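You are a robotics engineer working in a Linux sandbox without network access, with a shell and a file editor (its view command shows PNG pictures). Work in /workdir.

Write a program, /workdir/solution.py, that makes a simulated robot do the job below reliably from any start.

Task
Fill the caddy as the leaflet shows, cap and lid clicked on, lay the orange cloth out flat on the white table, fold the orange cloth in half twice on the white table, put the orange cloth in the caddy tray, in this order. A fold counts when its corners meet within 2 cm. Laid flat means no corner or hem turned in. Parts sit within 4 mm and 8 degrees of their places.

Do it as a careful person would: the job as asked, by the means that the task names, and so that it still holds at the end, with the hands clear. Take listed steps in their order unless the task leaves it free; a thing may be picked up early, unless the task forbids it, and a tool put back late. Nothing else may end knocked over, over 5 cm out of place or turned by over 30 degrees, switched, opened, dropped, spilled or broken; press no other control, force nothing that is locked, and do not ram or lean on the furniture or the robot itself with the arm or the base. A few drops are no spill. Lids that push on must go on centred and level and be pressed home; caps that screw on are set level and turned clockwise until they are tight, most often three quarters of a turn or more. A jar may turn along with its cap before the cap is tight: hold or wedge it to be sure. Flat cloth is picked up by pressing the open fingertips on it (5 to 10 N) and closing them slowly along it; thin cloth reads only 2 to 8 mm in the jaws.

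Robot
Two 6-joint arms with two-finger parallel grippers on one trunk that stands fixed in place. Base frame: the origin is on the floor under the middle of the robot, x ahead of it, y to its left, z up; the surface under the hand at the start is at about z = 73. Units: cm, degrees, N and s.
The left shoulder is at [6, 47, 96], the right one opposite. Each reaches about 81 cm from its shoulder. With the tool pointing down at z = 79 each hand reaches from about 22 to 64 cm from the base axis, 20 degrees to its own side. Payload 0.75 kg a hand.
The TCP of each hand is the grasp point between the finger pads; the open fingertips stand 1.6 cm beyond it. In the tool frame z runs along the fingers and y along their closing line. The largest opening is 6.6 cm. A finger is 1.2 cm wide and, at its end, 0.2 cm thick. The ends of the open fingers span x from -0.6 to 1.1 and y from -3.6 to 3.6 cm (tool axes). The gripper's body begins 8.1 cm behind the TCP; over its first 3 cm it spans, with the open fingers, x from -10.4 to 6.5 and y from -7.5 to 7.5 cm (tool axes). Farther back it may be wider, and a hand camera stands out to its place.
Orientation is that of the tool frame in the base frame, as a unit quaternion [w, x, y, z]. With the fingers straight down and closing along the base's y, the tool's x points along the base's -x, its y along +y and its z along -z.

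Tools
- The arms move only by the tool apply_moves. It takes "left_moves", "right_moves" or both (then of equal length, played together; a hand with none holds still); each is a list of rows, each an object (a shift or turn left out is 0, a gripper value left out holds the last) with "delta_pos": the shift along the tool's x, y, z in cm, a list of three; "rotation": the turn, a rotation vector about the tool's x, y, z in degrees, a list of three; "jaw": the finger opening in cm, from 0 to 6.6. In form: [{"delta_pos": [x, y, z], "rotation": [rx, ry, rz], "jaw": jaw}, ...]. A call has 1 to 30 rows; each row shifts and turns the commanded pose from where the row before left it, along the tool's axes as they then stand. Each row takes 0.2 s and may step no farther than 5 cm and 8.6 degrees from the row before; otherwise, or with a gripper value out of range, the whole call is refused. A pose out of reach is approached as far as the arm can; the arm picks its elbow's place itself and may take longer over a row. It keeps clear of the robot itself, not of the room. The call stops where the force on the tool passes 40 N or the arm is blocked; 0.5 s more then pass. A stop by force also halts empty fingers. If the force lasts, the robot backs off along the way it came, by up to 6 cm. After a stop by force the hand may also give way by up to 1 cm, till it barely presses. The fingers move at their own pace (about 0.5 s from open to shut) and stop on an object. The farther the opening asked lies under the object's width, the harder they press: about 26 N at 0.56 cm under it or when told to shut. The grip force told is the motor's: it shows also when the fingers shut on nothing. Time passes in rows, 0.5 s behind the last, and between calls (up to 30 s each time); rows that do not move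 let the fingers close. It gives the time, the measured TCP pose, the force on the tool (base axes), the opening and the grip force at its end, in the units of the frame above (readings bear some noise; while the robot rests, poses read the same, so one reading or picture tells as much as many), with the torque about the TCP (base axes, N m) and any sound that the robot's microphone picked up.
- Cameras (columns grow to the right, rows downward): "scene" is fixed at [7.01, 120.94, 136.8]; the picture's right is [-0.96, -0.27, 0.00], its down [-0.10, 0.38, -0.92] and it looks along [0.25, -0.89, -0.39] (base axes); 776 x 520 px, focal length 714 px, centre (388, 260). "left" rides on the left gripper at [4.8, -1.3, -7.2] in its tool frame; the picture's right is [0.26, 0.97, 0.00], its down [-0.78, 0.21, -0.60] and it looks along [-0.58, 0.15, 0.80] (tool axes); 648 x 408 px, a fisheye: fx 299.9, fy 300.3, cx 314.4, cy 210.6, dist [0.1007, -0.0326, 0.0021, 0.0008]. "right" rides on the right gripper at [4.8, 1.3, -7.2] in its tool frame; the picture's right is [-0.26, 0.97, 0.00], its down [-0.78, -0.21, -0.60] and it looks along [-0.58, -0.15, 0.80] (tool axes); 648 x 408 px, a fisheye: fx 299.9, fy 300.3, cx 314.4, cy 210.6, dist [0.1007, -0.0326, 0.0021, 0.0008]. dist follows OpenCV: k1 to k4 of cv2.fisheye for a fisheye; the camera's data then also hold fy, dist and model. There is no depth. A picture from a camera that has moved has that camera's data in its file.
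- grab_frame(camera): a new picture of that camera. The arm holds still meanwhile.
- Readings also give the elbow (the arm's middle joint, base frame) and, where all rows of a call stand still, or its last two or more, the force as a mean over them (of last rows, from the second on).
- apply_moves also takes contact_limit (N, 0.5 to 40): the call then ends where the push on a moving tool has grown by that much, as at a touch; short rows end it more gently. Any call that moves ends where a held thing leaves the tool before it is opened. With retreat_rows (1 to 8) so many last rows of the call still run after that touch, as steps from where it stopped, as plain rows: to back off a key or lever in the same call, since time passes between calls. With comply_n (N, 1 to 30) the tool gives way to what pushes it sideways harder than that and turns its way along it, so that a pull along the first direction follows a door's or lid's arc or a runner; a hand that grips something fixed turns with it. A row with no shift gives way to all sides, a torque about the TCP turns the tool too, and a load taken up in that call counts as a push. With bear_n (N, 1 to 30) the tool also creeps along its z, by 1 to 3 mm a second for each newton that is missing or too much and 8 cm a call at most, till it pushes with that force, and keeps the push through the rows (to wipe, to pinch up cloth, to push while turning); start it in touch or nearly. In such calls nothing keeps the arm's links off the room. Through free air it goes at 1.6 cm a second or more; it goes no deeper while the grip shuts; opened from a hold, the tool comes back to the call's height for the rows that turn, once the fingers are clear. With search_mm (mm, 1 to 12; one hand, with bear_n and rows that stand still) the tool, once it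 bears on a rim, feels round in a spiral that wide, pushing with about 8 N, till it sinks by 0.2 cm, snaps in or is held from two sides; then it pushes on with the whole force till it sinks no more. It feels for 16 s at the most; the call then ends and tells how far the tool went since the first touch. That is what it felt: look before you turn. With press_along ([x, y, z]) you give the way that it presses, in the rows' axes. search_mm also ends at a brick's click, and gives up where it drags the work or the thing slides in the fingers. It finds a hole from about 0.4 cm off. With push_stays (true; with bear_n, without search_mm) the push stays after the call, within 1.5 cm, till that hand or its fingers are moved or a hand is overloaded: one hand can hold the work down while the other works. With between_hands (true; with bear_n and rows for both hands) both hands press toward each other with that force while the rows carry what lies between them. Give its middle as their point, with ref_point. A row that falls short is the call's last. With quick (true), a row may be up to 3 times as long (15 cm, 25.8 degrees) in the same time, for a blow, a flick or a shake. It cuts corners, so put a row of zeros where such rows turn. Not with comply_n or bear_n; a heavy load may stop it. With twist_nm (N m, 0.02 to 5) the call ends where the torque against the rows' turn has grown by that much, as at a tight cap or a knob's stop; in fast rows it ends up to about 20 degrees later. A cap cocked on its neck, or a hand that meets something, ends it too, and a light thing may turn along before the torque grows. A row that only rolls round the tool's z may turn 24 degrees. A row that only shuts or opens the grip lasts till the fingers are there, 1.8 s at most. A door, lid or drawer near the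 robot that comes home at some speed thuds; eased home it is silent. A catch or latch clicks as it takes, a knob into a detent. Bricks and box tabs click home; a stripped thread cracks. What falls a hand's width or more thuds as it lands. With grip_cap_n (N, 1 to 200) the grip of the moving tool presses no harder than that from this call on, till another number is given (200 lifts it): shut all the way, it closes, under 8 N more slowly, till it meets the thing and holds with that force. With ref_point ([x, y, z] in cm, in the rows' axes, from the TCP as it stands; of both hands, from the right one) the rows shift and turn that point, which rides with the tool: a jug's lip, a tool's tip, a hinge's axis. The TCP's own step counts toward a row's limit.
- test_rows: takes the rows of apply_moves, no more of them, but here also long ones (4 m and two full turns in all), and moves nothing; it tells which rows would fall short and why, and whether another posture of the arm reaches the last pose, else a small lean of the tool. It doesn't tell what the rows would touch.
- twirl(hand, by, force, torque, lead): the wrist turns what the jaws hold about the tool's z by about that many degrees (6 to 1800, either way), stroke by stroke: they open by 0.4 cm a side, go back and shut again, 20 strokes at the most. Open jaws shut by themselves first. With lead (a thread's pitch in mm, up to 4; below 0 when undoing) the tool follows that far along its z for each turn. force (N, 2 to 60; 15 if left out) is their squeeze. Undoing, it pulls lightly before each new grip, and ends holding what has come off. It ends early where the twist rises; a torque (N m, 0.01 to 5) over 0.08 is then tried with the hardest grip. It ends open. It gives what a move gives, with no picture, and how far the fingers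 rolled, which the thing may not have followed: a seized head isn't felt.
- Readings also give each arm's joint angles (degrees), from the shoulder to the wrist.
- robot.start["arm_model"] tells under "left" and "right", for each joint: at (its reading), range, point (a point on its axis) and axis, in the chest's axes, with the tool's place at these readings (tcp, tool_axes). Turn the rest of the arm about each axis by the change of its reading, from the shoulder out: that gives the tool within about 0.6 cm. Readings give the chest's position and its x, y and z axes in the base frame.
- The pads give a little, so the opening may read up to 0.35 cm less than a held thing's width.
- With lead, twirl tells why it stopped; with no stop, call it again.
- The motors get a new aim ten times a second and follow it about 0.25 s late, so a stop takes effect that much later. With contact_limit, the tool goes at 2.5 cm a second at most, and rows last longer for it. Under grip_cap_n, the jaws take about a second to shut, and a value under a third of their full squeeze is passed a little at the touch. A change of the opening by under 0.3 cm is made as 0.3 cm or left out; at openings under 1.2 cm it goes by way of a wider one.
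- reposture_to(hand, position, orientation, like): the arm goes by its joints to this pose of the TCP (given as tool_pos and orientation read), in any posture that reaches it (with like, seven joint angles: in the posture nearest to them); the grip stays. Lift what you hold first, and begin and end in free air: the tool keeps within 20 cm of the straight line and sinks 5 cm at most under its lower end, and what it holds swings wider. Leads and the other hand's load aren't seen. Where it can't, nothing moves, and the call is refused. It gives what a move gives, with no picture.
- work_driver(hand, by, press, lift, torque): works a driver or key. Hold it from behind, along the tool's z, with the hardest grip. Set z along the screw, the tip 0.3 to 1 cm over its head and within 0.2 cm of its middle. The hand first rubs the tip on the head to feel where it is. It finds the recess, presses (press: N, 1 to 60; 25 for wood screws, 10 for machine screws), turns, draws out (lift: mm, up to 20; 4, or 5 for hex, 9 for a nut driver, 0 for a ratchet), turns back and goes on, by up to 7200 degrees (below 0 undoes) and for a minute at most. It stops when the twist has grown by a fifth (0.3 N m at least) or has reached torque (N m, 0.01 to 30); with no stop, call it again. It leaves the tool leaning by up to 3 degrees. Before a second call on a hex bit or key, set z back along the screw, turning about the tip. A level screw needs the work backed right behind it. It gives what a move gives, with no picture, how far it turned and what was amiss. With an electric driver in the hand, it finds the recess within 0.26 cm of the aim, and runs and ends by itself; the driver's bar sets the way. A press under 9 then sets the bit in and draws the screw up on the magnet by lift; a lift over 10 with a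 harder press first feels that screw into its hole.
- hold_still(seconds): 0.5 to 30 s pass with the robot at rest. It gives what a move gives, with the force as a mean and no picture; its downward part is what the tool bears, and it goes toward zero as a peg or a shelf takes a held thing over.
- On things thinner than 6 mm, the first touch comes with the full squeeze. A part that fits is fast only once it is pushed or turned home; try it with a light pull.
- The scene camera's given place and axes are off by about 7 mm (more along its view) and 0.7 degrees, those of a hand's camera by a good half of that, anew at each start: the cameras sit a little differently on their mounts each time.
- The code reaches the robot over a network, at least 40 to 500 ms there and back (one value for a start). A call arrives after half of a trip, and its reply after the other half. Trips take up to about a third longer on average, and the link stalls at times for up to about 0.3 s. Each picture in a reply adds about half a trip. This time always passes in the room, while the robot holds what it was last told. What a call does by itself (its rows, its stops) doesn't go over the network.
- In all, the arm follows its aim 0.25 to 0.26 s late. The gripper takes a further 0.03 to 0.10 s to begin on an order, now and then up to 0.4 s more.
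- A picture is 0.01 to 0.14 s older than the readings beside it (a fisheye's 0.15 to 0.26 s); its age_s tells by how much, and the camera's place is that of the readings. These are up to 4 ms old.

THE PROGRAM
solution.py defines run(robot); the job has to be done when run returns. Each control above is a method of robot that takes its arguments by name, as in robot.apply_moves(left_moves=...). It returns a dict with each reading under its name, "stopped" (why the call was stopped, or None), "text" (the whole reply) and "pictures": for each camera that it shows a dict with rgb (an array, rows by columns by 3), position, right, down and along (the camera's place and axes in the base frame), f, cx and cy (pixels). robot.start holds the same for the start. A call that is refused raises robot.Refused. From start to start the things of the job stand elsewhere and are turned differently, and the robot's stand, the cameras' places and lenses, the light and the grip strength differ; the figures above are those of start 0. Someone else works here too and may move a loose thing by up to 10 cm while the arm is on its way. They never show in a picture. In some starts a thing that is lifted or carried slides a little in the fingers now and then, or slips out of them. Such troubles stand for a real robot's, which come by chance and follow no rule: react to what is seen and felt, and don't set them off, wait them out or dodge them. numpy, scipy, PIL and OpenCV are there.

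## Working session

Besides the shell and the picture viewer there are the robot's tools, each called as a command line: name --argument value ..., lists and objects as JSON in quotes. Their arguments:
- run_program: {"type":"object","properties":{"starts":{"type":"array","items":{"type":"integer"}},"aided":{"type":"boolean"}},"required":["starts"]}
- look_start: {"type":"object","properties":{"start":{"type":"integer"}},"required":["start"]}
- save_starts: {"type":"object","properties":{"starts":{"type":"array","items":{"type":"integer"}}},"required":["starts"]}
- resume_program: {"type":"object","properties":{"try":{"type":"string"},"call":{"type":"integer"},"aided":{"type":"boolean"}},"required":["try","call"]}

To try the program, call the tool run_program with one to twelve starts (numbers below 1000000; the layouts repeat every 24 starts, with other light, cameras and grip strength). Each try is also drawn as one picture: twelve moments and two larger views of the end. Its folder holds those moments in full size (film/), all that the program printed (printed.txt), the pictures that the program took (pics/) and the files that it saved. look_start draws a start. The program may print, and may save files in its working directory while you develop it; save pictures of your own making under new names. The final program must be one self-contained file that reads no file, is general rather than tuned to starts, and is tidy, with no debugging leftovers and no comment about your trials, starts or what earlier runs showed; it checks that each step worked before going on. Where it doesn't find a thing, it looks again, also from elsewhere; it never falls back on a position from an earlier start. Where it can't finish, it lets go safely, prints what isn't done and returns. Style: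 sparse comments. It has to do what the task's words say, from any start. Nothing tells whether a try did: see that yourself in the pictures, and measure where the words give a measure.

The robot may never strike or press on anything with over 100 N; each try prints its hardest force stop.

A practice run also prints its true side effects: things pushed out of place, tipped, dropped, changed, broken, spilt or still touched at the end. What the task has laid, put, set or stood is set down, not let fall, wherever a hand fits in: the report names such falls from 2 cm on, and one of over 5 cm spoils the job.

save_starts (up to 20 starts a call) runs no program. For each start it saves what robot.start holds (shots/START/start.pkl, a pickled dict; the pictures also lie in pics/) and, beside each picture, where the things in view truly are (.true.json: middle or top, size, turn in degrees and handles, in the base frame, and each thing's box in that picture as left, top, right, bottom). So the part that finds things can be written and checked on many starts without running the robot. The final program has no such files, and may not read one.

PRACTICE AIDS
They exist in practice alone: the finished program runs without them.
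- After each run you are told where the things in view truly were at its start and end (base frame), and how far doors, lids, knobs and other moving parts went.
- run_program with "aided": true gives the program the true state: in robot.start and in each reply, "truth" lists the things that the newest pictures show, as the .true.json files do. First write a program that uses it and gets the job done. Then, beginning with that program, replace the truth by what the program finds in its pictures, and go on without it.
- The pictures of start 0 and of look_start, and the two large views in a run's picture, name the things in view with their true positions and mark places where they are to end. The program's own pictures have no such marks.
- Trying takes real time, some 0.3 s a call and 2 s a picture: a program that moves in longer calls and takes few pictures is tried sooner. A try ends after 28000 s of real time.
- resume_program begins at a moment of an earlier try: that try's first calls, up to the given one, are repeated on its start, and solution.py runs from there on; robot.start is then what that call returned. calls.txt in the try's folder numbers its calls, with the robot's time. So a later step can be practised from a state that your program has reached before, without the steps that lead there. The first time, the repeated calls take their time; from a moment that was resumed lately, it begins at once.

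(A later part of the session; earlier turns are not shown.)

```bash
cd /workdir && cat src/a_core.py src/d_arm.py src/e_cell.py
```

```text
import collections
import itertools
import math

import cv2
import numpy as np
from scipy import ndimage
from scipy.optimize import least_squares
from scipy.spatial.transform import Rotation

UP = np.array([0.0, 0.0, 1.0])
TABLE = 73.0
UPPER_ARM, FOREARM, HAND, LOWEST_RISE = 30.59, 30.0, 19.97, 8.7


class Trouble(Exception):
    """A step that cannot be finished."""


def vec(*a):
    return np.array(a, float)


def norm(v):
    return float(np.linalg.norm(v))


def unit(v):
    return np.asarray(v, float) / max(norm(v), 1e-9)


def capped(v, length):
    return unit(v) * min(norm(v), length)


def at(xy, z):
    return vec(xy[0], xy[1], z)


def wrap(a, period=360.0):
    return (a + period / 2) % period - period / 2


def heading(v):
    return math.degrees(math.atan2(v[1], v[0]))


def toward(angle):
    return vec(math.cos(math.radians(angle)), math.sin(math.radians(angle)))


def turn(rotvec_deg):
    return Rotation.from_rotvec(np.radians(rotvec_deg)).as_matrix()


def turn_of(matrix):
    return np.degrees(Rotation.from_matrix(matrix).as_rotvec())


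def tipped(tilt):
    return turn([tilt[1], -tilt[0], 0])


def attitude(yaw, tilt=(0, 0)):
    """Tool axes. The camera looks toward yaw; the fingers are tipped toward tilt, by its length in degrees."""
    return tipped(tilt) @ turn([0, 0, yaw]) @ np.diag([-1.0, 1.0, -1.0])


def angles_of(R):
    tilt = math.degrees(math.acos(np.clip(-R[2, 2], -1, 1))) * unit(R[:2, 2])
    return heading(-(tipped(tilt).T @ R)[:, 0]), tilt


def pose(p, yaw, tilt=(0, 0)):
    """A hand's pose as six numbers that may be interpolated."""
    return np.r_[p, yaw, tilt].astype(float)


def axes(q):
    return attitude(q[3], q[4:])


# ---------------------------------------------------------------- the arms

def raised(q, by):
    return q + vec(0, 0, by, 0, 0, 0)


def tip_of(q):
    return q[:3] + axes(q) @ PAD


def tip_pose(p, yaw, tilt=(0, 0)):
    return pose(p - attitude(yaw, tilt) @ PAD, yaw, tilt)


def clearance(q, gap, balls):
    """Least distance from the hand at a pose to balls (x, y, z, radius), or to each of several sets of them."""
    x, y, z = np.moveaxis((balls[..., :3] - q[:3]) @ axes(q), -1, 0)
    y, back = np.abs(y), np.clip(PAD[2] - z, 0, 7)

    def box(x0, x1, y0, y1, end):
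        return np.linalg.norm([np.maximum(np.maximum(x0 - x, x - x1), 0), np.maximum(np.maximum(y0 - y, y - y1), 0),
                               np.maximum(z - end, 0)], axis=0)

    fingers = box(-0.16 - 0.4 * back, 0.83 + 0.31 * back, gap / 2, gap / 2 + 0.25 + 0.41 * back, PAD[2])
    body = [box(-3.5, 3.5, 0, 7.5, -8), box(-10.4, 0, 0, 3.2, -8), box(-12, 0, 0, 3.2, -9), box(0, 6.5, 0, 3.2, -6.3)]
    return (np.minimum.reduce([fingers, *body]) - balls[..., 3]).min(-1)


def sunk(balls, *depths):
    """Balls as a hand meets them from several heights."""
    return np.vstack([balls - (0, 0, depth, 0) for depth in depths])


def hand_balls(q):
    balls = np.array([(0, 0, -1, 2.8), (0, 0, -5.5, 4), (0, 5, -10, 3), (0, -5, -10, 3), (-8.8, 0, -11.8, 3.3),
                      (4, 0, -9, 2.8), (0, 0, -12, 4.5), (0, 0, -19, 4.5)])
    return np.column_stack([q[:3] + balls[:, :3] @ axes(q).T, balls[:, 3]])


def parted(poses, room):
    """The poses of both hands, leaned apart about their fingertips as far as is needed to leave room between them."""
    if len(poses) < 2:
        return poses
    a, b = poses.values()
    inward = unit((b - a)[:2])
    for lean in range(0, 32, 2):
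        pair = [tip_pose(tip_of(q), q[3], q[4:] + way * lean * inward) for q, way in ((a, 1), (b, -1))]
        if clearance(pair[0], 1, hand_balls(pair[1])) > room:
            break
    return dict(zip(poses, pair))


class Arm:
    """One arm. Poses are true ones: the readings, corrected for the offsets of the joints."""
    PLAY = vec(0.28, 0.8, 0.4, 0.22, 0.17, 0.4)  # degrees by which friction lets each joint trail its command
    SAG = vec(0, -0.4, 0, 0, 0, 0)

    def __init__(self, rig, side):
        self.rig, self.side, self.sign = rig, side, 1 if side == 'left' else -1
        self.shoulder = vec(*rig.robot.start['arm_model'][side]['point'][1]) + rig.robot.start['chest position']
        self.mount = Mount(side)
        self.offsets, self.sag = np.zeros(6), self.SAG
        self.read(rig.robot.start)
        self.sync()

    def read(self, reply):
        w, x, y, z = reply[self.side + '_orientation']
        self.reading = vec(*reply[self.side + '_tool_pos']), Rotation.from_quat([x, y, z, w]).as_matrix()
        self.gap, self.force = reply[self.side + '_finger_gap'], vec(*reply[self.side + '_force'])

    def sync(self):
        self.command = self.reading

    def bound_drift(self):
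        """In free air the command lies no farther from the reading than load and friction can hold the arm."""
        lag = self.joints_to(*self.command)
        excess = self.levers(*self.reading) @ (lag - np.clip(lag, self.SAG - self.PLAY - 0.9, self.SAG + self.PLAY + 0.9))
        self.command = self.command[0] - excess[:3], turn(-excess[3:]) @ self.command[1]
        self.sag = np.clip(np.clip(self.SAG, lag - self.PLAY, lag + self.PLAY), -1.1, 1.1)

    def links(self, p, R):
        """Wrist and elbow from the shoulder, and the axes of the six joints, with the tool at a pose."""
        wrist = p - HAND * R[:, 2] - self.shoulder
        out, side = unit(wrist[:2]), unit(vec(-wrist[1], wrist[0], 0))
        bent = math.degrees(math.acos(min(1.0, norm(wrist) / (UPPER_ARM + FOREARM))))
        r, z = UPPER_ARM * toward(heading((norm(wrist[:2]), wrist[2])) + bent)
        forearm = unit(wrist - at(r * out, z))
        return wrist, at(r * out, z), np.array([UP, side, side, forearm, unit(np.cross(forearm, R[:, 2])), R[:, 2]])

    def levers(self, p, R):
        """The shift and the turn of the tool for a degree of each joint."""
        wrist, elbow, joints = self.links(p, R)
        arms = p - self.shoulder - np.array([0 * wrist, 0 * wrist, elbow, wrist, wrist, wrist])
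        return np.hstack([np.radians(np.cross(joints, arms)), joints]).T

    def true(self, p, R):
        error = self.levers(p, R) @ self.offsets
        return p + error[:3], turn(error[3:]) @ R

    def told(self, q, rounds=3):
        """What the robot reads when the hand is truly at a pose."""
        goal = p, R = q[:3], axes(q)
        for _ in range(rounds):
            error = self.levers(p, R) @ self.offsets
            p, R = goal[0] - error[:3], turn(-error[3:]) @ goal[1]
        return p, R

    def as_pose(self, p, R):
        yaw, tilt = angles_of(R)
        return pose(p, self.yaw_at(p, yaw), tilt)

    @property
    def now(self):
        return self.as_pose(*self.true(*self.reading))

    @property
    def aim(self):
        return self.as_pose(*self.true(*self.command))

    @property
    def tip(self):
        return tip_of(self.now)

    def azimuth(self, p):
        return heading(p[:2] - self.shoulder[:2])

    def yaw_at(self, p, yaw):
        return self.azimuth(p) + wrap(yaw - self.azimuth(p))

    def spare(self, q):
        """By about how many cm a pose lies within reach and within the wrist's ranges."""
        p, R = self.told(q, 1)
        wrist, _, (_, side, _, forearm, hinge, along) = self.links(p, R)
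        bend, roll = (math.degrees(math.acos(np.clip(c, -1, 1))) for c in (forearm @ along, hinge @ side))
        yaw = q[3] - self.azimuth(q)
        spin = yaw + wrap(heading((hinge @ R[:, 1], -hinge @ R[:, 0])) - yaw)
        r, z = norm(wrist[:2]), wrist[2]
        outer = UPPER_ARM + FOREARM - norm(wrist)
        if heading((r, z)) < LOWEST_RISE and r > UPPER_ARM:
            outer = FOREARM - norm(vec(r, z) - UPPER_ARM * toward(LOWEST_RISE))
        return min(outer, norm(wrist) - 16, (bend - 15) / 5, (124 - bend) / 3, (140 - roll) / 8, (172 - abs(spin)) / 5)

    def eased(self, q, spare=1.0, most=70):
        """The pose, leaned outward about the fingertips as far as is needed to reach it."""
        tip, best = tip_of(q), (self.spare(q), q)
        for lean in np.arange(1.5, min(most, 38 + 3 * (tip[2] - TABLE)) - norm(q[4:]), 1.5):
            if best[0] >= spare:
                break
            leaned = tip_pose(tip, q[3], q[4:] + lean * toward(self.azimuth(tip)))
            best = max(best, (self.spare(leaned), leaned), key=lambda option: option[0])
        return best[1]

    def tip_at(self, p, yaw=None, tilt=(0, 0)):
        return self.eased(tip_pose(p, self.azimuth(p) if yaw is None else self.yaw_at(p, yaw), tilt))

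    def viewing(self, target, height, yaw, tilt=(0, 0)):
        """A pose that shows the target just short of the gap between the fingers, the camera so far above it."""
        R = attitude(yaw, tilt)
        ray = R @ self.mount.R @ vec(0, -0.25, 1)
        return pose(target + ray * height / ray[2] - R @ self.mount.p, yaw, tilt)

    def rows(self, poses, jaw=None):
        rows = []
        for q in poses:
            (p0, R0), (p, R) = self.command, self.told(q)
            shift, spin = capped((p - p0) @ R0, 4.98), capped(turn_of(R0.T @ R), 8.55)
            row = {'delta_pos': shift.tolist(), 'rotation': spin.tolist()}
            rows.append(row if jaw is None else dict(row, jaw=float(jaw)))
            self.command = p0 + R0 @ shift, R0 @ turn(spin)
        return rows

    def go(self, *way, **options):
        return self.rig.go({self: way}, **options)

    def fly(self, *way, **options):
        """A long move through free air; by the joints if the wrist cannot follow the straight way."""
        stopped = self.go(*way, step=4.8, rest=1, **options)
        if stopped == 'out of reach':
            p, R = self.told(raised(way[-1], max(0, TABLE + 22 - way[-1][2])))
            try:
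                self.read(self.rig.robot.reposture_to(hand=self.side, position=p.tolist(), like=[0, 20, 0, 80, 0, 80, 0],
                                                      orientation=np.roll(Rotation.from_matrix(R).as_quat(), 1).tolist()))
            except self.rig.robot.Refused:
                return stopped
            self.sync()
            stopped = self.go(way[-1], rest=1, **options)
        self.bound_drift()
        return stopped

    def joints_to(self, p, R):
        return np.linalg.solve(self.levers(*self.reading), np.r_[p - self.reading[0], turn_of(R @ self.reading[1].T)])

    def led(self, start, goal):
        """A short way's ends, each joint given the lead that its friction and its load take up."""
        (p0, R0), (p, R) = self.told(start), self.told(goal)
        levers = self.levers(p0, R0)
        wanted = np.linalg.solve(levers, np.r_[p - p0, turn_of(R @ R0.T)])
        lead = levers @ (self.sag + self.PLAY * np.clip(wanted / 0.1, -1, 1))
        return [self.as_pose(end[:3] + lead[:3], turn(lead[3:]) @ axes(end)) for end in (start, goal)]

    def tracing(self, poses, gaps):
        """Rows that follow poses exactly, with an opening for each."""
        poses = [self.eased(q, 0.3) for q in poses]
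        rows = self.rows([self.led(start, goal)[1] for start, goal in zip([self.now] + poses, poses)])
        return [dict(row, jaw=float(gap)) for row, gap in zip(rows, gaps)]

    def learn_sag(self, before):
        moved, lag = -self.joints_to(*before), self.joints_to(*self.command)
        sag = self.sag + np.where(np.abs(moved) > 0.3, 0.6, 0) * (lag - self.PLAY * np.sign(moved) - self.sag)
        self.sag = np.clip(np.clip(sag, lag - self.PLAY, lag + self.PLAY), -1.1, 1.1)

    def creep(self, q, step=0.4, free=True):
        return self.rig.creep({self: q}, step, free)

    def settle(self, q, within, tries=3):
        for _ in range(tries):
            self.creep(q, max(0.3, norm(q[:3] - self.now[:3]) / 4))
            miss = tip_of(q) - self.tip
            if norm(miss[:2]) < within and abs(miss[2]) < 0.25:
                return

    def note_settle(self, *a):
        pass

    def jaw(self, opening, **options):
        return self.go(self.aim, jaw=opening, **options)

    def press(self, force, rest, **options):
        return self.rig.press({self: [{}] * rest}, force, **options)

    def unload(self):
        """Ends a push: the stop at a touch makes the robot take the measured pose as its command."""
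        self.rig.play({self: [{'delta_pos': (-0.3 * UP @ self.command[1]).tolist()}] * 8}, contact_limit=0.5)
        self.sync()

    def look(self):
        return self.placed(View(self.rig.robot.grab_frame(camera=self.side)['pictures'][self.side]))

    def placed(self, view):
        if self.mount.share < 0.85 and self.gap > 6:
            self.mount.measure(view, self.gap)
        view.arm, view.reading, view.whole = self, self.reading, view.clear
        view.clear = view.clear & ~self.mount.fingers(view, self.gap)
        return self.reckon(view)

    def reckon(self, view, error=np.zeros(6)):
        """Sets a view's pose by the readings that it was taken at."""
        p, R = self.true(*view.reading)
        R = turn(error[3:]) @ R
        view.R, view.p = R @ self.mount.R, p + error[:3] + R @ self.mount.p
        return view

    def error_in(self, view):
        """By how much the readings miss a view that was placed by the caddy."""
        R = view.R @ self.mount.R.T
        return np.r_[view.p - R @ self.mount.p - view.reading[0], turn_of(R @ view.reading[1].T)]


def in_steps(paths, cm, degrees):
    fine = {arm: path[:1] for arm, path in paths.items()}
    for goals in list(zip(*paths.values()))[1:]:
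        spans = [goal - fine[arm][-1] for arm, goal in zip(paths, goals)]
        n = max(1, *(math.ceil(max(norm(s[:3]) / cm, norm(s[3:]) / degrees)) for s in spans))
        for arm, span in zip(paths, spans):
            fine[arm] += [fine[arm][-1] + span * k / n for k in range(1, n + 1)]
    return fine


class Rig:
    def __init__(self, robot):
        self.robot = robot
        self.left, self.right = Arm(self, 'left'), Arm(self, 'right')
        self.arms = (self.left, self.right)
        self.heard, self.clicked = '', False

    def go(self, ways, step=4.0, jaw=None, rest=0, **options):
        """Moves hands through equally many poses, in time with each other. Gives why it stopped, or None."""
        paths = in_steps({arm: [arm.aim, *way] for arm, way in ways.items()}, step, 7.0)
        steps = [parted(dict(zip(paths, poses)), 0) for poses in list(zip(*paths.values()))[1:]]
        paths = in_steps({arm: [arm.aim] + [arm.eased(poses[arm], 0.5) for poses in steps] for arm in ways}, 4.9, 8.2)
        jaws = jaw if isinstance(jaw, dict) else dict.fromkeys(ways, jaw)
        return self.play({arm: arm.rows(path[1:] + [path[-1]] * rest, jaws[arm]) for arm, path in paths.items()}, **options)

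    def press(self, rows, force, **options):
        """Plays rows while the hands bear down with a force."""
        along = unit(sum(-axes(arm.aim)[2] for arm in rows))
        stopped = self.play(rows, bear_n=force, press_along=along.tolist(), **options)
        for arm in () if stopped else rows:
            p, R = arm.command
            arm.command = p + R @ along * ((arm.reading[0] - p) @ R @ along + 0.2 + force / 15), R
        return stopped

    def creep(self, goals, step, free=True):
        """A short, slow and exact move. free: nothing is touched on the way."""
        before = {arm: arm.reading for arm in goals}
        stopped = self.go({arm: arm.led(arm.now, q) for arm, q in goals.items()}, step=step)
        for arm, q in goals.items():
            if free and not stopped:
                arm.learn_sag(before[arm])
            arm.note_settle(tip_of(q) - arm.tip)
        return stopped

    def play(self, rows, **options):
        self.heard = ''
        for k in range(0, max(map(len, rows.values())), 30):
            reply = self.robot.apply_moves(**{arm.side + '_moves': r[k:k + 30] for arm, r in rows.items()}, **options)
            self.heard += reply['text']
            self.clicked |= any(word in str(reply.get('heard')) for word in ('snap', 'click'))
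            stopped = reply['stopped'] or ('out of reach' if 'out of reach' in reply['text'] else None)
            for arm in self.arms:
                arm.read(reply)
                if arm in rows and stopped:
                    arm.sync()
            if stopped:
                return stopped
        return None


# ---------------------------------------------------------------- the work place

BENCH = (16.5, 83.0)  # front edge and top of the robot's own stand


class Cell(Rig):
    """The arms, and the caddy by which their readings are corrected."""

    def __init__(self, robot):
        super().__init__(robot)
        self.caddy, self.parts, self.fixtures = None, make_parts(), []
        self.views = [arm.placed(View(robot.start['pictures'][arm.side])) for arm in self.arms]

    def home(self, arm):
        return pose(arm.shoulder + vec(25, -3 * arm.sign, 4), 0)

    def park(self, *arms):
        ways = {arm: [raised(arm.aim, max(0, 92 - arm.aim[2])), self.home(arm)]
                for arm in arms if norm(arm.aim - self.home(arm)) > 3}
        if ways:
            self.go(ways, step=4.8)

    def look_from(self, arm, q, jaw=6.6):
        """A picture from high up, with the other arm out of the way."""
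        self.park(*[other for other in self.arms if other is not arm and abs(other.now[1] - q[1]) < 45])
        arm.fly(raised(arm.aim, max(0, 92 - arm.aim[2])), arm.eased(q), jaw=jaw)
        return arm.look()

    def facing(self, arm, p, target):
        """A pose at p that has the target in the open part of the picture."""
        yaw = arm.azimuth(p) + np.clip(wrap(heading(target - p) - arm.azimuth(p)), -150, 150)
        lean = math.degrees(math.atan2(norm((target - p)[:2]) + 4.8, p[2] + 7.2 - target[2])) - 20
        return pose(p, yaw, np.clip(lean, -15, 45) * toward(yaw))

    def adjust(self, views):
        """Fits the caddy's place and the offsets of all joints to views that were each placed by the caddy."""
        caddy, rows = self.caddy, views[0].grey.shape[0]
        usual = [np.linalg.inv(arm.levers(arm.shoulder + vec(42, 0, -8), attitude(0))) for arm in self.arms]

        def place(x):
            caddy.origin, caddy.R = at(x, TABLE), turn([0, 0, x[2]])
            errors = x[3:].reshape(-1, 6)
            for arm, to_joints, error in zip(self.arms, usual, errors):
                arm.offsets = to_joints @ error
            for view, error in zip(views, errors[2:]):
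                view.arm.reckon(view, error)

        def edges(x):
            place(x)
            kept, signs = zip(*map(caddy.edges_seen, views))

            def image(x):
                place(x)
                return np.concatenate([view.pixels(caddy.world(caddy.pairs[keep])) + (0, k * rows)
                                       for k, (view, keep) in enumerate(zip(views, kept))])

            return np.concatenate(signs), image

        x = np.r_[caddy.origin[:2], caddy.yaw, np.zeros(12), np.ravel([view.arm.error_in(view) for view in views])]
        prior = np.r_[x[:3], 0 * x[3:]], np.r_[9, 9, 20, ([0.2] * 3 + [2] * 3) * 2, ([0.1] * 3 + [0.15] * 3) * len(views)]
        x, share, _ = fit_edges(np.vstack([view.grey for view in views]), edges, x, prior, (3, 5, 4, 3, 2, 2), 5)
        place(x)
        self.fit_note = share, x
        return share > 0.7 and np.abs(x[15:]).max() < 0.6

    def sight(self, view, used):
        """Adds a view to those that the calibration rests on, if it shows the caddy."""
        caddy = self.caddy or Caddy.guess(view)
        share, count = caddy.locate(view.arm.reckon(view), 1.5 if used and view.arm is self.left else 3, 3.5, 8)
        if share > 0.65 and count > 80:
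            self.caddy = caddy
            used.append(view)
            return self.adjust(used)
        return False

    def calibrate(self):
        for y in (-25, -40, -12):
            self.caddy, used = None, []
            if y != -25 or not self.sight(self.views[1], used):
                self.views.append(self.look_from(self.right, pose(vec(32, y, 108), 0)))
                if not self.sight(self.views[-1], used):
                    continue
            middle, good = self.caddy.world([2, 0, 0]), []
            for arm, p in ((self.right, middle + vec(-17, -11, 31)), (self.right, middle + vec(-8, 0, 21)),
                           (self.right, middle + vec(-17, 19, 29)), (self.left, vec(30, max(middle[1] + 22, -8), 102))):
                self.views.append(self.look_from(arm, self.facing(arm, p, middle)))
                good.append(self.sight(self.views[-1], used))
            if good[-1] and len(used) > 3:
                for view in self.views:
                    view.arm.reckon(view)
                return
        raise Trouble('the cameras could not be set by the caddy')

    def set_caddy(self, caddy):
        self.caddy = caddy
        for part in self.parts:
            if part.placed:
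                part.base = caddy.place_of(part, part.seat)

    def find_caddy(self, arm, hold=None):
        """Looks for the caddy from high up, wherever it stands now."""
        middle = self.caddy.world([2, 0, 0])
        for offset in ((-15, 0, 31), (-15, 12, 33), (-15, -12, 33)):
            view = self.look_from(arm, self.facing(arm, middle + offset, middle), None if hold else 6.6)
            if hold:
                hold.part.hide(view, *hold.world())
            seen = Caddy.guess(view).seen_in(view, 3, 2.5, 8)
            if seen and seen.share > 0.55:
                return self.set_caddy(Caddy(seen.origin, seen.yaw))
        raise Trouble('the caddy was not found')

    def free_table(self, views):
        """Front, back, right and left bound of the bare table beside the caddy. What lies beyond is kept clear of."""
        right = self.caddy.world([(x, Caddy.HALF, 0) for x in (-Caddy.HALF, Caddy.END)])[:, 1].max()
        xs, ys = np.arange(19, 80, 0.25), np.arange(right + 2, 45, 0.5)
        grid = np.dstack([*np.meshgrid(xs, ys, indexing='ij'), np.full((len(xs), len(ys)), TABLE)])
        steps, green, printed = [], False, False
        for view in views:
            px = view.pixels(grid)
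            hue, saturation, value = np.moveaxis(sample(view.hsv, px, cv2.INTER_NEAREST), -1, 0)
            seen = ndimage.binary_erosion(view.sees(px), iterations=3, border_value=1)
            plain = seen & ~ndimage.binary_dilation(saturation > 0.3, iterations=6)
            shade = np.log(sample(view.rgb, px) + 10)
            steps.append(np.where(plain, np.abs(np.roll(shade, 2, 0) - np.roll(shade, -2, 0)).max(-1), np.nan))
            green = green | seen & (np.abs(hue - 75) < 30) & (saturation > 0.3)
            printed = printed | plain & (value < 0.7 * ndimage.maximum_filter(value, (7, 1)))
        step = np.ma.median(np.ma.masked_invalid(np.hstack(steps)[3:80]), 1).filled(0)
        lines = (step == ndimage.maximum_filter1d(step, 9)) & (step >= 0.5 * (step.max() + np.median(step)))
        self.room_note = step
        front = xs[3:80][lines].max() + 1.2
        back = grid[printed & (grid[..., 0] > front + 36), 0].min(initial=80) - 3
        labels, _ = ndimage.label(ndimage.binary_opening(green, iterations=2) & (grid[..., 0] < back) & (grid[..., 0] > front))
        large = (labels > 0) & (np.bincount(labels.ravel())[labels] > 200) & (grid[..., 1] > right + 20)
        left = grid[large, 1].min(initial=45)
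        self.fixtures += [(back + 1 + z / 2, y, TABLE + z, 1) for y in np.arange(right - 20, 40, 2) for z in range(0, 27, 2)]
        self.fixtures += [(x, left + 2 + z / 2, TABLE + z, 2) for x in np.arange(front + 12, back, 2) for z in range(0, 8, 2)]
        return front, back, right, left

    def obstacles(self, but=None):
        """What a hand may run into, as balls."""
        caddy, edge = self.caddy, Caddy.HALF - 0.2
        balls = [(BENCH[0] - 2, y, BENCH[1] - 2, 4.5) for y in range(-60, 60, 2)]
        balls += [(*caddy.world([*p, 1.7]), 0.5) for u in np.linspace(-edge, edge, 20) for e in (-edge, edge)
                  for p in ((u, e), (e, u))]
        balls += [(*caddy.world([x + r * math.cos(a), y + r * math.sin(a), top - 0.4]), 0.4)
                  for x, y, _, r, top in Caddy.SOCKETS.values() for a in np.arange(0, 6.2, 0.5)]
        balls += [ball for part in self.parts if part is not but and part.base is not None for ball in part.balls()]
        return np.array(balls + self.fixtures)
```

```bash
cd /workdir && cat src/f_sheet.py src/i_fill.py
```

```text
# ---------------------------------------------------------------- the cloth as seen from above

SIDE = 27.0


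def across(v):
    return vec(-v[1], v[0])


def angle_between(a, b):
    return abs(wrap(heading(a) - heading(b)))


def line_through(points):
    middle = points.mean(0)
    along = np.linalg.svd(points - middle, full_matrices=False)[2][0]
    return middle, along * np.sign(along @ (points[-1] - points[0]))


def in_order(corners):
    """Near right, near left, far right and far left corner."""
    corners = corners[np.argsort(corners[:, 0])]
    return [p for pair in (corners[:2], corners[2:]) for p in pair[np.argsort(pair[:, 1])]]


def box_of(sheet):
    return in_order(cv2.boxPoints(cv2.minAreaRect(np.float32(sheet.outline))).astype(float))


class Corner:
    """A convex corner of an outline. Its sides lead ahead and back along the outline and stay straight for runs."""

    def __init__(self, outline, index):
        self.index, self.sides, self.runs, middles = index, [], [], []
        for way in (1, -1):
            points = outline[(index + way * np.arange(len(outline) // 2)) % len(outline)]
            end = 14
            for _ in range(4):
                middle, along = line_through(points[3:min(max(end - 3, 14), 40)])
                end = 3 + int(np.argmax(np.r_[np.abs((points[3:] - middle) @ across(along)) > 0.7, True]))
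            middles.append(middle)
            self.sides.append(along)
            self.runs.append(norm(points[end - 1] - points[0]))
        self.angle = angle_between(*self.sides)
        self.p = outline[index]
        meet = middles[0] + self.sides[0] * np.linalg.lstsq(np.column_stack(self.sides), middles[1] - middles[0], None)[0][0]
        self.blunt = norm(meet - self.p)
        if self.blunt < 1.2:
            self.p = meet
        self.trueness = math.exp(-((self.angle - 88) / 18) ** 2 - (self.blunt / 1.2) ** 2) * min(1, min(self.runs) / 6)


class Sheet:
    """The cloth's outline. Each later group of views overrides the earlier ones where it sees."""
    CELL, STEP, LOW = 0.2, 0.25, vec(18, -62)

    def __init__(self, *groups, level=TABLE + 0.15):
        grid = self.LOW + self.CELL * np.moveaxis(np.indices((290, 580)), 0, -1)
        points = np.dstack([grid, np.full(grid.shape[:2], level)])
        shown = np.full(grid.shape[:2], np.nan, np.float32)
        for views in groups:
            least = np.fmin.reduce([self.cloth_in(view, points) for view in views])
            shown = np.where(np.isnan(least), shown, least)
        self.groups, self.level, unseen = groups, level, np.isnan(shown)
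        self.unclear = ndimage.binary_dilation(unseen, iterations=3).view(np.uint8)
        labels, n = ndimage.label(cv2.morphologyEx((shown > 0.42).view(np.uint8), cv2.MORPH_OPEN, np.ones((3, 3), np.uint8)))
        sizes = np.bincount(labels.ravel(), minlength=2)[1:]
        self.found = sizes.max() * self.CELL ** 2 > 12
        self.corners, self.whole = [], False
        if not self.found:
            return
        self.mask = ndimage.binary_fill_holes(labels == 1 + sizes.argmax())
        self.mask |= (shown > 0.42) & ndimage.binary_dilation(self.mask, iterations=3)
        self.whole = not (ndimage.binary_dilation(self.mask, iterations=2) & ~self.mask & unseen).any()
        self.area = self.mask.sum() * self.CELL ** 2
        self.middle = grid[self.mask].mean(0)
        self.inside = np.float32(self.CELL * np.where(self.mask, ndimage.distance_transform_edt(self.mask) - 0.5,
                                                      0.5 - ndimage.distance_transform_edt(~self.mask)))
        contours = cv2.findContours(self.mask.view(np.uint8), cv2.RETR_EXTERNAL, cv2.CHAIN_APPROX_NONE)[0]
        ring = self.LOW + self.CELL * ndimage.gaussian_filter1d(max(contours, key=len)[:, 0, ::-1] * 1.0, 1, 0, mode='wrap')
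        if cv2.contourArea(np.float32(ring), True) < 0:
            ring = ring[::-1]
        ring = np.vstack([ring, ring[:1]])
        along = np.r_[0, np.cumsum(np.linalg.norm(np.diff(ring, axis=0), axis=1))]
        self.outline = np.column_stack([np.interp(np.arange(0, along[-1], self.STEP), along, c) for c in ring.T])
        ahead, back = np.roll(self.outline, -9, 0) - self.outline, self.outline - np.roll(self.outline, 9, 0)
        bend = wrap(np.degrees(np.arctan2(ahead[:, 1], ahead[:, 0]) - np.arctan2(back[:, 1], back[:, 0])))
        peaks = (bend > 28) & (bend == ndimage.maximum_filter1d(bend, 15, mode='wrap'))
        self.corners = [Corner(self.outline, k) for k in np.flatnonzero(peaks)]

    @staticmethod
    def cloth_in(view, points):
        """How orange each point looks; not a number where something dark or the picture's edge hides it."""
        hue, saturation, value = np.moveaxis(view.hsv, -1, 0)
        orange = saturation * np.clip(2 - np.abs(wrap(hue - COLOURS['orange'][0])) / 9, 0, 1)
        dark = cv2.dilate(((value < 0.42) & (saturation < 0.3)).view(np.uint8), np.ones((5, 5), np.uint8)) > 0
        px = view.pixels(points)
        hidden = (sample(dark.view(np.uint8), px, cv2.INTER_NEAREST) > 0) | ~view.sees(px)
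        return np.where(hidden, np.nan, sample(np.float32(orange), px))

    def value_at(self, image, points):
        return sample(image, ((np.asarray(points) - self.LOW) / self.CELL)[..., ::-1])

    def depth(self, points):
        """How far points lie inside the outline."""
        return self.value_at(self.inside, points)

    def creased(self, corner, inward):
        """How far inside the outline the last view still shows an edge or a roll, on the way in from a corner."""
        view = self.groups[-1][-1]
        ahead, aside = np.mgrid[-1:10.5:0.1, -2:2:0.1]
        points = corner + ahead[..., None] * inward + aside[..., None] * across(inward)
        px = view.pixels(np.dstack([points, np.full(ahead.shape, self.level)]))
        slope = 10 * ndimage.gaussian_gradient_magnitude(np.log(sample(view.rgb[..., 0], px) + 5), 1.5)
        depth = np.minimum(self.depth(points), (ahead - np.abs(aside)) / 1.414 + 0.5)
        inside = (depth > 0.4) & ndimage.binary_erosion(view.sees(px), iterations=5)
        depths = np.sort(depth[inside & (slope > max(0.3, 4 * np.median(slope[inside]) if inside.any() else 0))])
        return depths[-15] if len(depths) > 25 else 0.0

    def between(self, a, b):
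        """The outline from one corner ahead to another."""
        return np.roll(self.outline, -a.index, 0)[:(b.index - a.index) % len(self.outline) + 1]

    def edge_from(self, points, way):
        """How far it is from points on the cloth to its edge, going one way; None if that is not in plain view."""
        steps = np.arange(0, 7, 0.05)
        ends = steps[np.argmax(self.depth(points[:, None] + steps[:, None] * way) < 0, 1)]
        ends = ends[(ends > 0) & (self.value_at(self.unclear, points + ends[:, None] * way) == 0)]
        return np.median(ends) if len(ends) > 2 else None

    def corner_near(self, p, within):
        near = [c for c in self.corners if norm(c.p - p) < within and not self.value_at(self.unclear, self.outline[c.index])]
        return min(near, key=lambda c: norm(c.p - p) + abs(c.angle - 88) / 30, default=None)

    def quad(self):
        """The four corners that span most of the cloth, anticlockwise, and how far the outline strays from them."""
        if len(self.corners) < 4:
            return None, 99.0
        best = max(itertools.combinations(self.corners, 4), key=lambda cs: cv2.contourArea(np.float32([c.p for c in cs])))
        stray = max(np.abs((self.between(a, b) - a.p) @ across(unit(b.p - a.p))).max()
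                    for a, b in zip(best, best[1:] + best[:1]))
        return np.array([c.p for c in best]), stray


# ---------------------------------------------------------------- filling the caddy

class Hold:
    """A part in a hand: its base and its axis in the tool frame."""

    def __init__(self, arm, part):
        q = arm.now
        self.arm, self.part, self.pitch = arm, part, norm(q[4:])
        part.foot = part.hidden = 0.0
        self.base, self.axis = (part.base - q[:3]) @ axes(q) * [1, 0, 1], unit(UP @ axes(q) * [1, 0, 1])

    def world(self):
        q = self.arm.now
        return q[:3] + axes(q) @ self.base, axes(q) @ self.axis

    def pose(self, base, yaw, up=UP):
        """The hand's pose that stands the part on a point."""
        R = attitude(yaw, self.pitch * toward(yaw))
        R = Rotation.align_vectors([up], [R @ self.axis])[0].as_matrix() @ R
        return self.arm.as_pose(base - R @ self.base, R)

    def measure(self, view, hidden=0.0):
        """Follows the part if it has shifted in the fingers. hidden: how deep it is in its socket."""
        q, bands = self.arm.now, self.part.shown(hidden)
        best = self.part.fit(view, *self.world(), [0.15, 0.1, 0.15, 0.7, 1, 0.1], axes(q), bands)
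        trial, least = best, max(best[2] + 0.1, 0.55)
        for _ in range(3 if best[2] < 0.88 else 0):
            trial = self.part.fit(view, *trial[:2], [0.3, 0.1, 0.5, 1, 5, 0.1], axes(q), bands)
            if trial[2] > least:
                best, least = trial, trial[2]
        old = self.base, self.axis
        if best[2] > 0.55:
            self.base, self.axis = (best[0] - q[:3]) @ axes(q), best[1] @ axes(q)
        note('     in hand %.2f' % best[2], self.base - old[0], np.degrees(self.axis - old[1]).round(1))
        return best[2] > 0.55

    def kept(self):
        return abs(self.arm.gap - 2 * self.part.radius + 0.1) < 0.5


class Filling:
    def __init__(self, cell):
        self.cell, self.left, self.right = cell, cell.left, cell.right

    def on_table(self, base):
        return 20 < base[0] < self.cell.caddy.origin[0] + 19 and abs(base[1]) < 62

    def seek(self, part, views):
        found = part.find(views, self.on_table)
        part.base = part.base if found is None else found
        return found is not None

    def search(self, part):
        """Looks for a part from above, first where it was last seen."""
        spots = [vec(36, y) for y in (-30, -8, 14, -46)]
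        if part.base is not None:
            spots.insert(0, part.base[:2])
        views, part.base = [], None
        for spot in spots:
            arm = self.left if spot[1] > -2 else self.right
            views.append(self.cell.look_from(arm, arm.viewing(at(spot, TABLE), 36, arm.azimuth(spot))))
            if self.seek(part, views):
                note(self.cell.robot.n, '  found', part.name, part.base)
                return
        raise Trouble('the %s was not found' % part.name)

    def best_yaw(self, arm, pose_for, gap, balls, around=165, least=0.8):
        """The yaw at which the hand has most room to come straight down to a pose, or None."""
        best = (0.2, None)
        azimuth = arm.azimuth(pose_for(0))
        for off in np.linspace(-around, around, 23):
            q = pose_for(azimuth + off)
            spare = min(arm.spare(q), arm.spare(raised(q, 4)))
            if spare > least:
                room = min(clearance(raised(q, z), gap, balls) for z in (0, 2.5, 5, 8))
                best = max(best, (min(room, 2) + 0.1 * min(spare, 3) - 0.002 * abs(off), azimuth + off), key=lambda b: b[0])
        return best[1]

    def placing_yaw(self, arm, part, goal, pose_for, least):
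        balls = self.cell.obstacles(part)
        balls = balls[np.linalg.norm(balls[:, :2] - goal[:2], axis=1) > 3.1]
        return self.best_yaw(arm, pose_for, 2 * part.radius + 1.4, balls, 66, least)

    def plan_grasp(self, arm, part, goal):
        """A grasp from which the part can also be stood on the goal, or None."""
        balls = self.cell.obstacles(part)
        for pitch in range(8, 39, 3):
            def grasp(yaw, base=part.base):
                return tip_pose(base + part.grip * UP, yaw, pitch * toward(yaw))

            if self.placing_yaw(arm, part, goal, lambda yaw: grasp(yaw, goal), 2.0) is not None:
                yaw = self.best_yaw(arm, grasp, part.opening, balls)
                if yaw is not None:
                    return grasp(yaw)
        return None

    def travel(self, arm, q, part=None, **options):
        """Goes to a pose above everything on the way. A held part is carried no higher than need be."""
        high = TABLE + 14.5
        if part:
            balls, path = self.cell.obstacles(part), np.linspace(arm.tip, tip_of(q), 20)
            near = np.linalg.norm(balls[:, None, :2] - path[:, :2], axis=2).min(1) - balls[:, 3] < 6
            high = min(high, (balls[near, 2] + balls[near, 3]).max(initial=TABLE + 4) + 2.5) + part.grip
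        return arm.fly(raised(arm.aim, max(0, high - arm.tip[2])), raised(q, max(0, high - tip_of(q)[2])), q, **options)

    def let_go(self, arm, part):
        arm.go(raised(arm.aim, 0.2), jaw=2 * part.radius + 1.4, rest=2)
        arm.creep(raised(arm.now, part.height - part.grip + 2.5), 1.5, False)

    def pick(self, arm, part, q):
        """Grips a part. Gives the hold, or None if the grasp has to be planned anew."""
        expected, over = part.base, part.height - part.grip + 2.5
        self.cell.park(*[other for other in self.cell.arms if other is not arm])
        self.travel(arm, q + np.r_[-2 * toward(q[3]), over + 1.5, 0, 0, 0], jaw=part.opening)
        if not self.seek(part, [arm.look()]):
            note(self.cell.robot.n, '  NOT SEEN', part.name)
            return self.search(part)
        note(self.cell.robot.n, '  pick', arm.side, part.name, q.round(), 'seen', part.base - expected)
        if norm(part.base - expected) > 2.5:
            return None
        q[:3] += part.base - expected
        arm.go(raised(q, over))
        wait = max(0.3, 1.5 - part.grip)
        for _ in range(2):
            arm.settle(raised(q, wait), 0.3, 2)
            view = arm.look()
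            base, _, share = max((part.fit(view, part.base + 0.3 * at(toward(q[3]), 0) * k, UP, [0.5, 0.5, 0.25, 0.1, 0.1, 0.1])
                                  for k in (0, -1, 1)), key=lambda fit: fit[2])
            note('     close %.2f' % share, base - part.base, 'miss', base + part.grip * UP - arm.tip)
            if share < 0.4:
                arm.go(raised(q, over))
                return None
            q[:3] += base - part.base
            part.base = base
            if norm((tip_of(q) - arm.tip)[:2]) < 0.6 and share > 0.7:
                break
        arm.settle(q, 0.2, 2 if part.grip > 1.5 else 1)
        arm.jaw(0, rest=2)
        if part.foot:
            self.cell.fixtures.append((*part.base[:2], TABLE + 0.8, 2.4))
        hold = Hold(arm, part)
        note('     gap', arm.gap, hold.base, hold.axis)
        if not hold.kept():
            self.let_go(arm, part)
            return None
        arm.creep(raised(arm.now, 3.5), 1.0, False)
        return hold

    def sight_caddy(self, hold, slack):
        view = hold.arm.look()
        hold.measure(view)
        hold.part.hide(view, *hold.world())
        placed, clear = [part for part in self.cell.parts if part.placed], view.clear
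        for part in placed:
            part.hide(view, part.base, UP, max(0, Caddy.SOCKETS[part.socket][4] - part.seat))
        seen = self.cell.caddy.seen_in(view, slack, 0.7)
        if hold.part.name == 'cap' and not (seen and seen.share > 0.7):
            view.clear, caddy = clear, self.cell.caddy
            base, _, share = placed[-1].fit(view, placed[-1].base, UP, [slack / 2, slack / 2, 0.1, 0.1, 0.1, 0.1])
            note('    by spray', share, base - placed[-1].base)
            if share > 0.6:
                seen = Caddy(caddy.origin, caddy.yaw)
                seen.origin, seen.R, seen.share, seen.count = caddy.origin + base - placed[-1].base, caddy.R, share, 0
        if seen:
            self.cell.set_caddy(seen)
            note(self.cell.robot.n, '    caddy %.2f' % seen.share, seen.count, seen.origin, turn_of(seen.R), 'off', self.off(hold),
                 np.degrees(hold.world()[1] @ seen.R)[:2].round(1))
        return seen is not None and seen.share > 0.55

    def off(self, hold):
        """How far a held part is from its seat, in the caddy's axes."""
        return (hold.world()[0] - self.cell.caddy.place_of(hold.part, hold.part.seat)) @ self.cell.caddy.R

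    def bring(self, hold):
        """Carries a part to above its place. Gives the yaw of the hand, or None if the part is lost."""
        arm, part, cell = hold.arm, hold.part, self.cell
        for _ in range(3):
            seat = cell.caddy.place_of(part, part.seat)
            yaw = self.placing_yaw(arm, part, seat, lambda yaw: hold.pose(seat, yaw), 0.5)
            if yaw is None:
                raise Trouble('the place of the %s is out of reach' % part.name)
            note('  bring', part.name, 'yaw', yaw, 'pitch', hold.pitch)
            self.travel(arm, hold.pose(cell.caddy.place_of(part, part.entry + 3.5), yaw), part)
            if not hold.kept():
                return None
            if self.sight_caddy(hold, 1.5):
                return yaw
            note('  CADDY NOT SEEN')
            cell.find_caddy(arm, hold)
        raise Trouble('the caddy could not be made out')

    def insert(self, hold):
        """Lowers a part into its place and presses it home. Tells whether it got there."""
        arm, part, cell = hold.arm, hold.part, self.cell
        depth, clicks = part.entry - part.seat, part.name != part.socket
        short = max(depth - 1.3, 0.1)

        def above(height):
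            return hold.pose(cell.caddy.place_of(part, part.seat + height), yaw, cell.caddy.R[:, 2])

        def inside():
            return self.off(hold)[2] < short + 0.45 + 0.17 * min(attempt, 2) and norm(self.off(hold)[:2]) < 0.9 and hold.kept()

        def state(label):
            note(cell.robot.n, '    ', label, self.off(hold), np.degrees(hold.world()[1])[:2].round(1), arm.gap, arm.force.round(),
                 [l[-20:] for l in cell.heard.split('\n') if l.startswith('heard') or 'first touch' in l])

        yaw = None
        for attempt in range(6):
            yaw = self.bring(hold) if yaw is None else yaw
            if yaw is None:
                return False
            arm.settle(above(depth + 1.0), 0.3, 2)
            if not hold.kept():
                return False
            if not self.sight_caddy(hold, 0.4):
                yaw = None
                continue
            if norm(self.off(hold)[:2]) > 0.5:
                arm.settle(above(depth + 1.0), 0.2, 2)
                self.sight_caddy(hold, 0.4)
            arm.settle(above(depth + 0.4), 0.1)
            state('poised')
            cell.clicked = False
            arm.creep(above(short), 0.3, False)
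            state('lowered')
            if not inside() and not cell.clicked:
                if not arm.press(9, rest=4, search_mm=3 + attempt // 2):
                    arm.unload()
                state('searched')
            if inside() and not clicks and self.off(hold)[2] > 0.6:
                arm.creep(raised(arm.now, 0.1 - self.off(hold)[2]), 0.5, False)
                state('seated')
            elif inside() and clicks and not cell.clicked:
                arm.creep(raised(arm.now, -0.9 - self.off(hold)[2]), 0.3, False)
                state('pushed')
                arm.unload()
            if inside() and not cell.clicked:
                hold.measure(arm.look(), 0 if clicks else depth - self.off(hold)[2])
                state('checked')
            if cell.clicked or self.off(hold)[2] < 1.2 and inside():
                self.let_go(arm, part)
                return (not clicks or cell.clicked or self.press_home(part, above(0))) and self.seated(part)
            arm.creep(raised(arm.now, depth + 1.3 - self.off(hold)[2]), 0.8, False)
        raise Trouble('the %s would not go into its place' % part.name)

    def seated(self, part):
        """Whether the hand's camera shows a part upright in its place."""
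        seat = self.cell.caddy.place_of(part, part.seat)
        hidden = part.entry - part.seat if part.name == part.socket else 0
        base, axis, share = part.fit(self.right.look(), seat, UP, [0.4, 0.4, 0.3, 1.5, 1.5, 0.1], bands=part.shown(hidden))
        note(self.cell.robot.n, '    SEATED %.2f' % share, base - seat, np.degrees(axis[:2]))
        return share > 0.5 and norm(base - seat) < 1.2

    def press_home(self, part, q):
        """Presses on top of a lid or cap with both fingertips. Tells whether it clicked."""
        arm = self.right
        top = tip_pose(self.cell.caddy.place_of(part, part.seat + part.height), q[3], q[4:])
        arm.go(raised(top, 2.5), jaw=1.2 * part.radius, rest=1)
        arm.settle(raised(top, 1.1), 0.2)
        arm.creep(raised(top, -0.5), 0.4, False)
        if not self.cell.clicked:
            arm.press(28, rest=5)
        note(self.cell.robot.n, '    pressed home', self.cell.clicked, arm.tip - tip_of(top))
        arm.unload()
        arm.creep(raised(arm.now, 3), 1.5, False)
        return self.cell.clicked

    def relay(self, part):
        """The left hand brings a part within the right hand's reach."""
        balls, arm = self.cell.obstacles(part), self.left
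        spots = [vec(x, y, TABLE) for x in range(30, 42, 2) for y in range(-10, 2, 2)]
        spot = max(spots, key=lambda p: min(7, (np.linalg.norm(balls[:, :2] - p[:2], axis=1) - balls[:, 3]).min())
                   - 0.05 * norm(p - vec(32, -5, TABLE)))
        q = self.plan_grasp(arm, part, spot)
        note('  relay', part.name, spot, q)
        if q is None:
            raise Trouble('the %s is out of reach' % part.name)
        hold = self.pick(arm, part, q)
        if not hold:
            return
        yaw = self.best_yaw(arm, lambda yaw: hold.pose(spot, yaw), part.opening, balls)
        self.travel(arm, hold.pose(spot + 3 * UP, yaw), part)
        if hold.kept():
            hold.measure(arm.look())
            arm.settle(hold.pose(spot + 0.7 * UP, yaw), 1, 1)
            arm.creep(hold.pose(spot - 0.4 * UP, yaw), 0.4, False)
            note('  relayed', hold.world())
            self.let_go(arm, part)
        part.base = at(hold.world()[0], TABLE)

    def put(self, part):
        for _ in range(7):
            q = self.plan_grasp(self.right, part, self.cell.caddy.place_of(part, part.seat))
            if q is None:
                self.relay(part)
                continue
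            hold = self.pick(self.right, part, q)
            if hold and self.insert(hold):
                part.base, part.placed = self.cell.caddy.place_of(part, part.seat), True
                return
            if hold:
                note(self.cell.robot.n, '  LOST', part.name, self.right.tip)
                part.base = at(self.right.tip, TABLE)
                self.search(part)
        raise Trouble('the %s could not be taken' % part.name)

    def fill(self):
        for part in self.cell.parts:
            self.seek(part, self.cell.views)
        for part in self.cell.parts:
            if part.base is None:
                self.search(part)
        for part in self.cell.parts:
            self.put(part)
```

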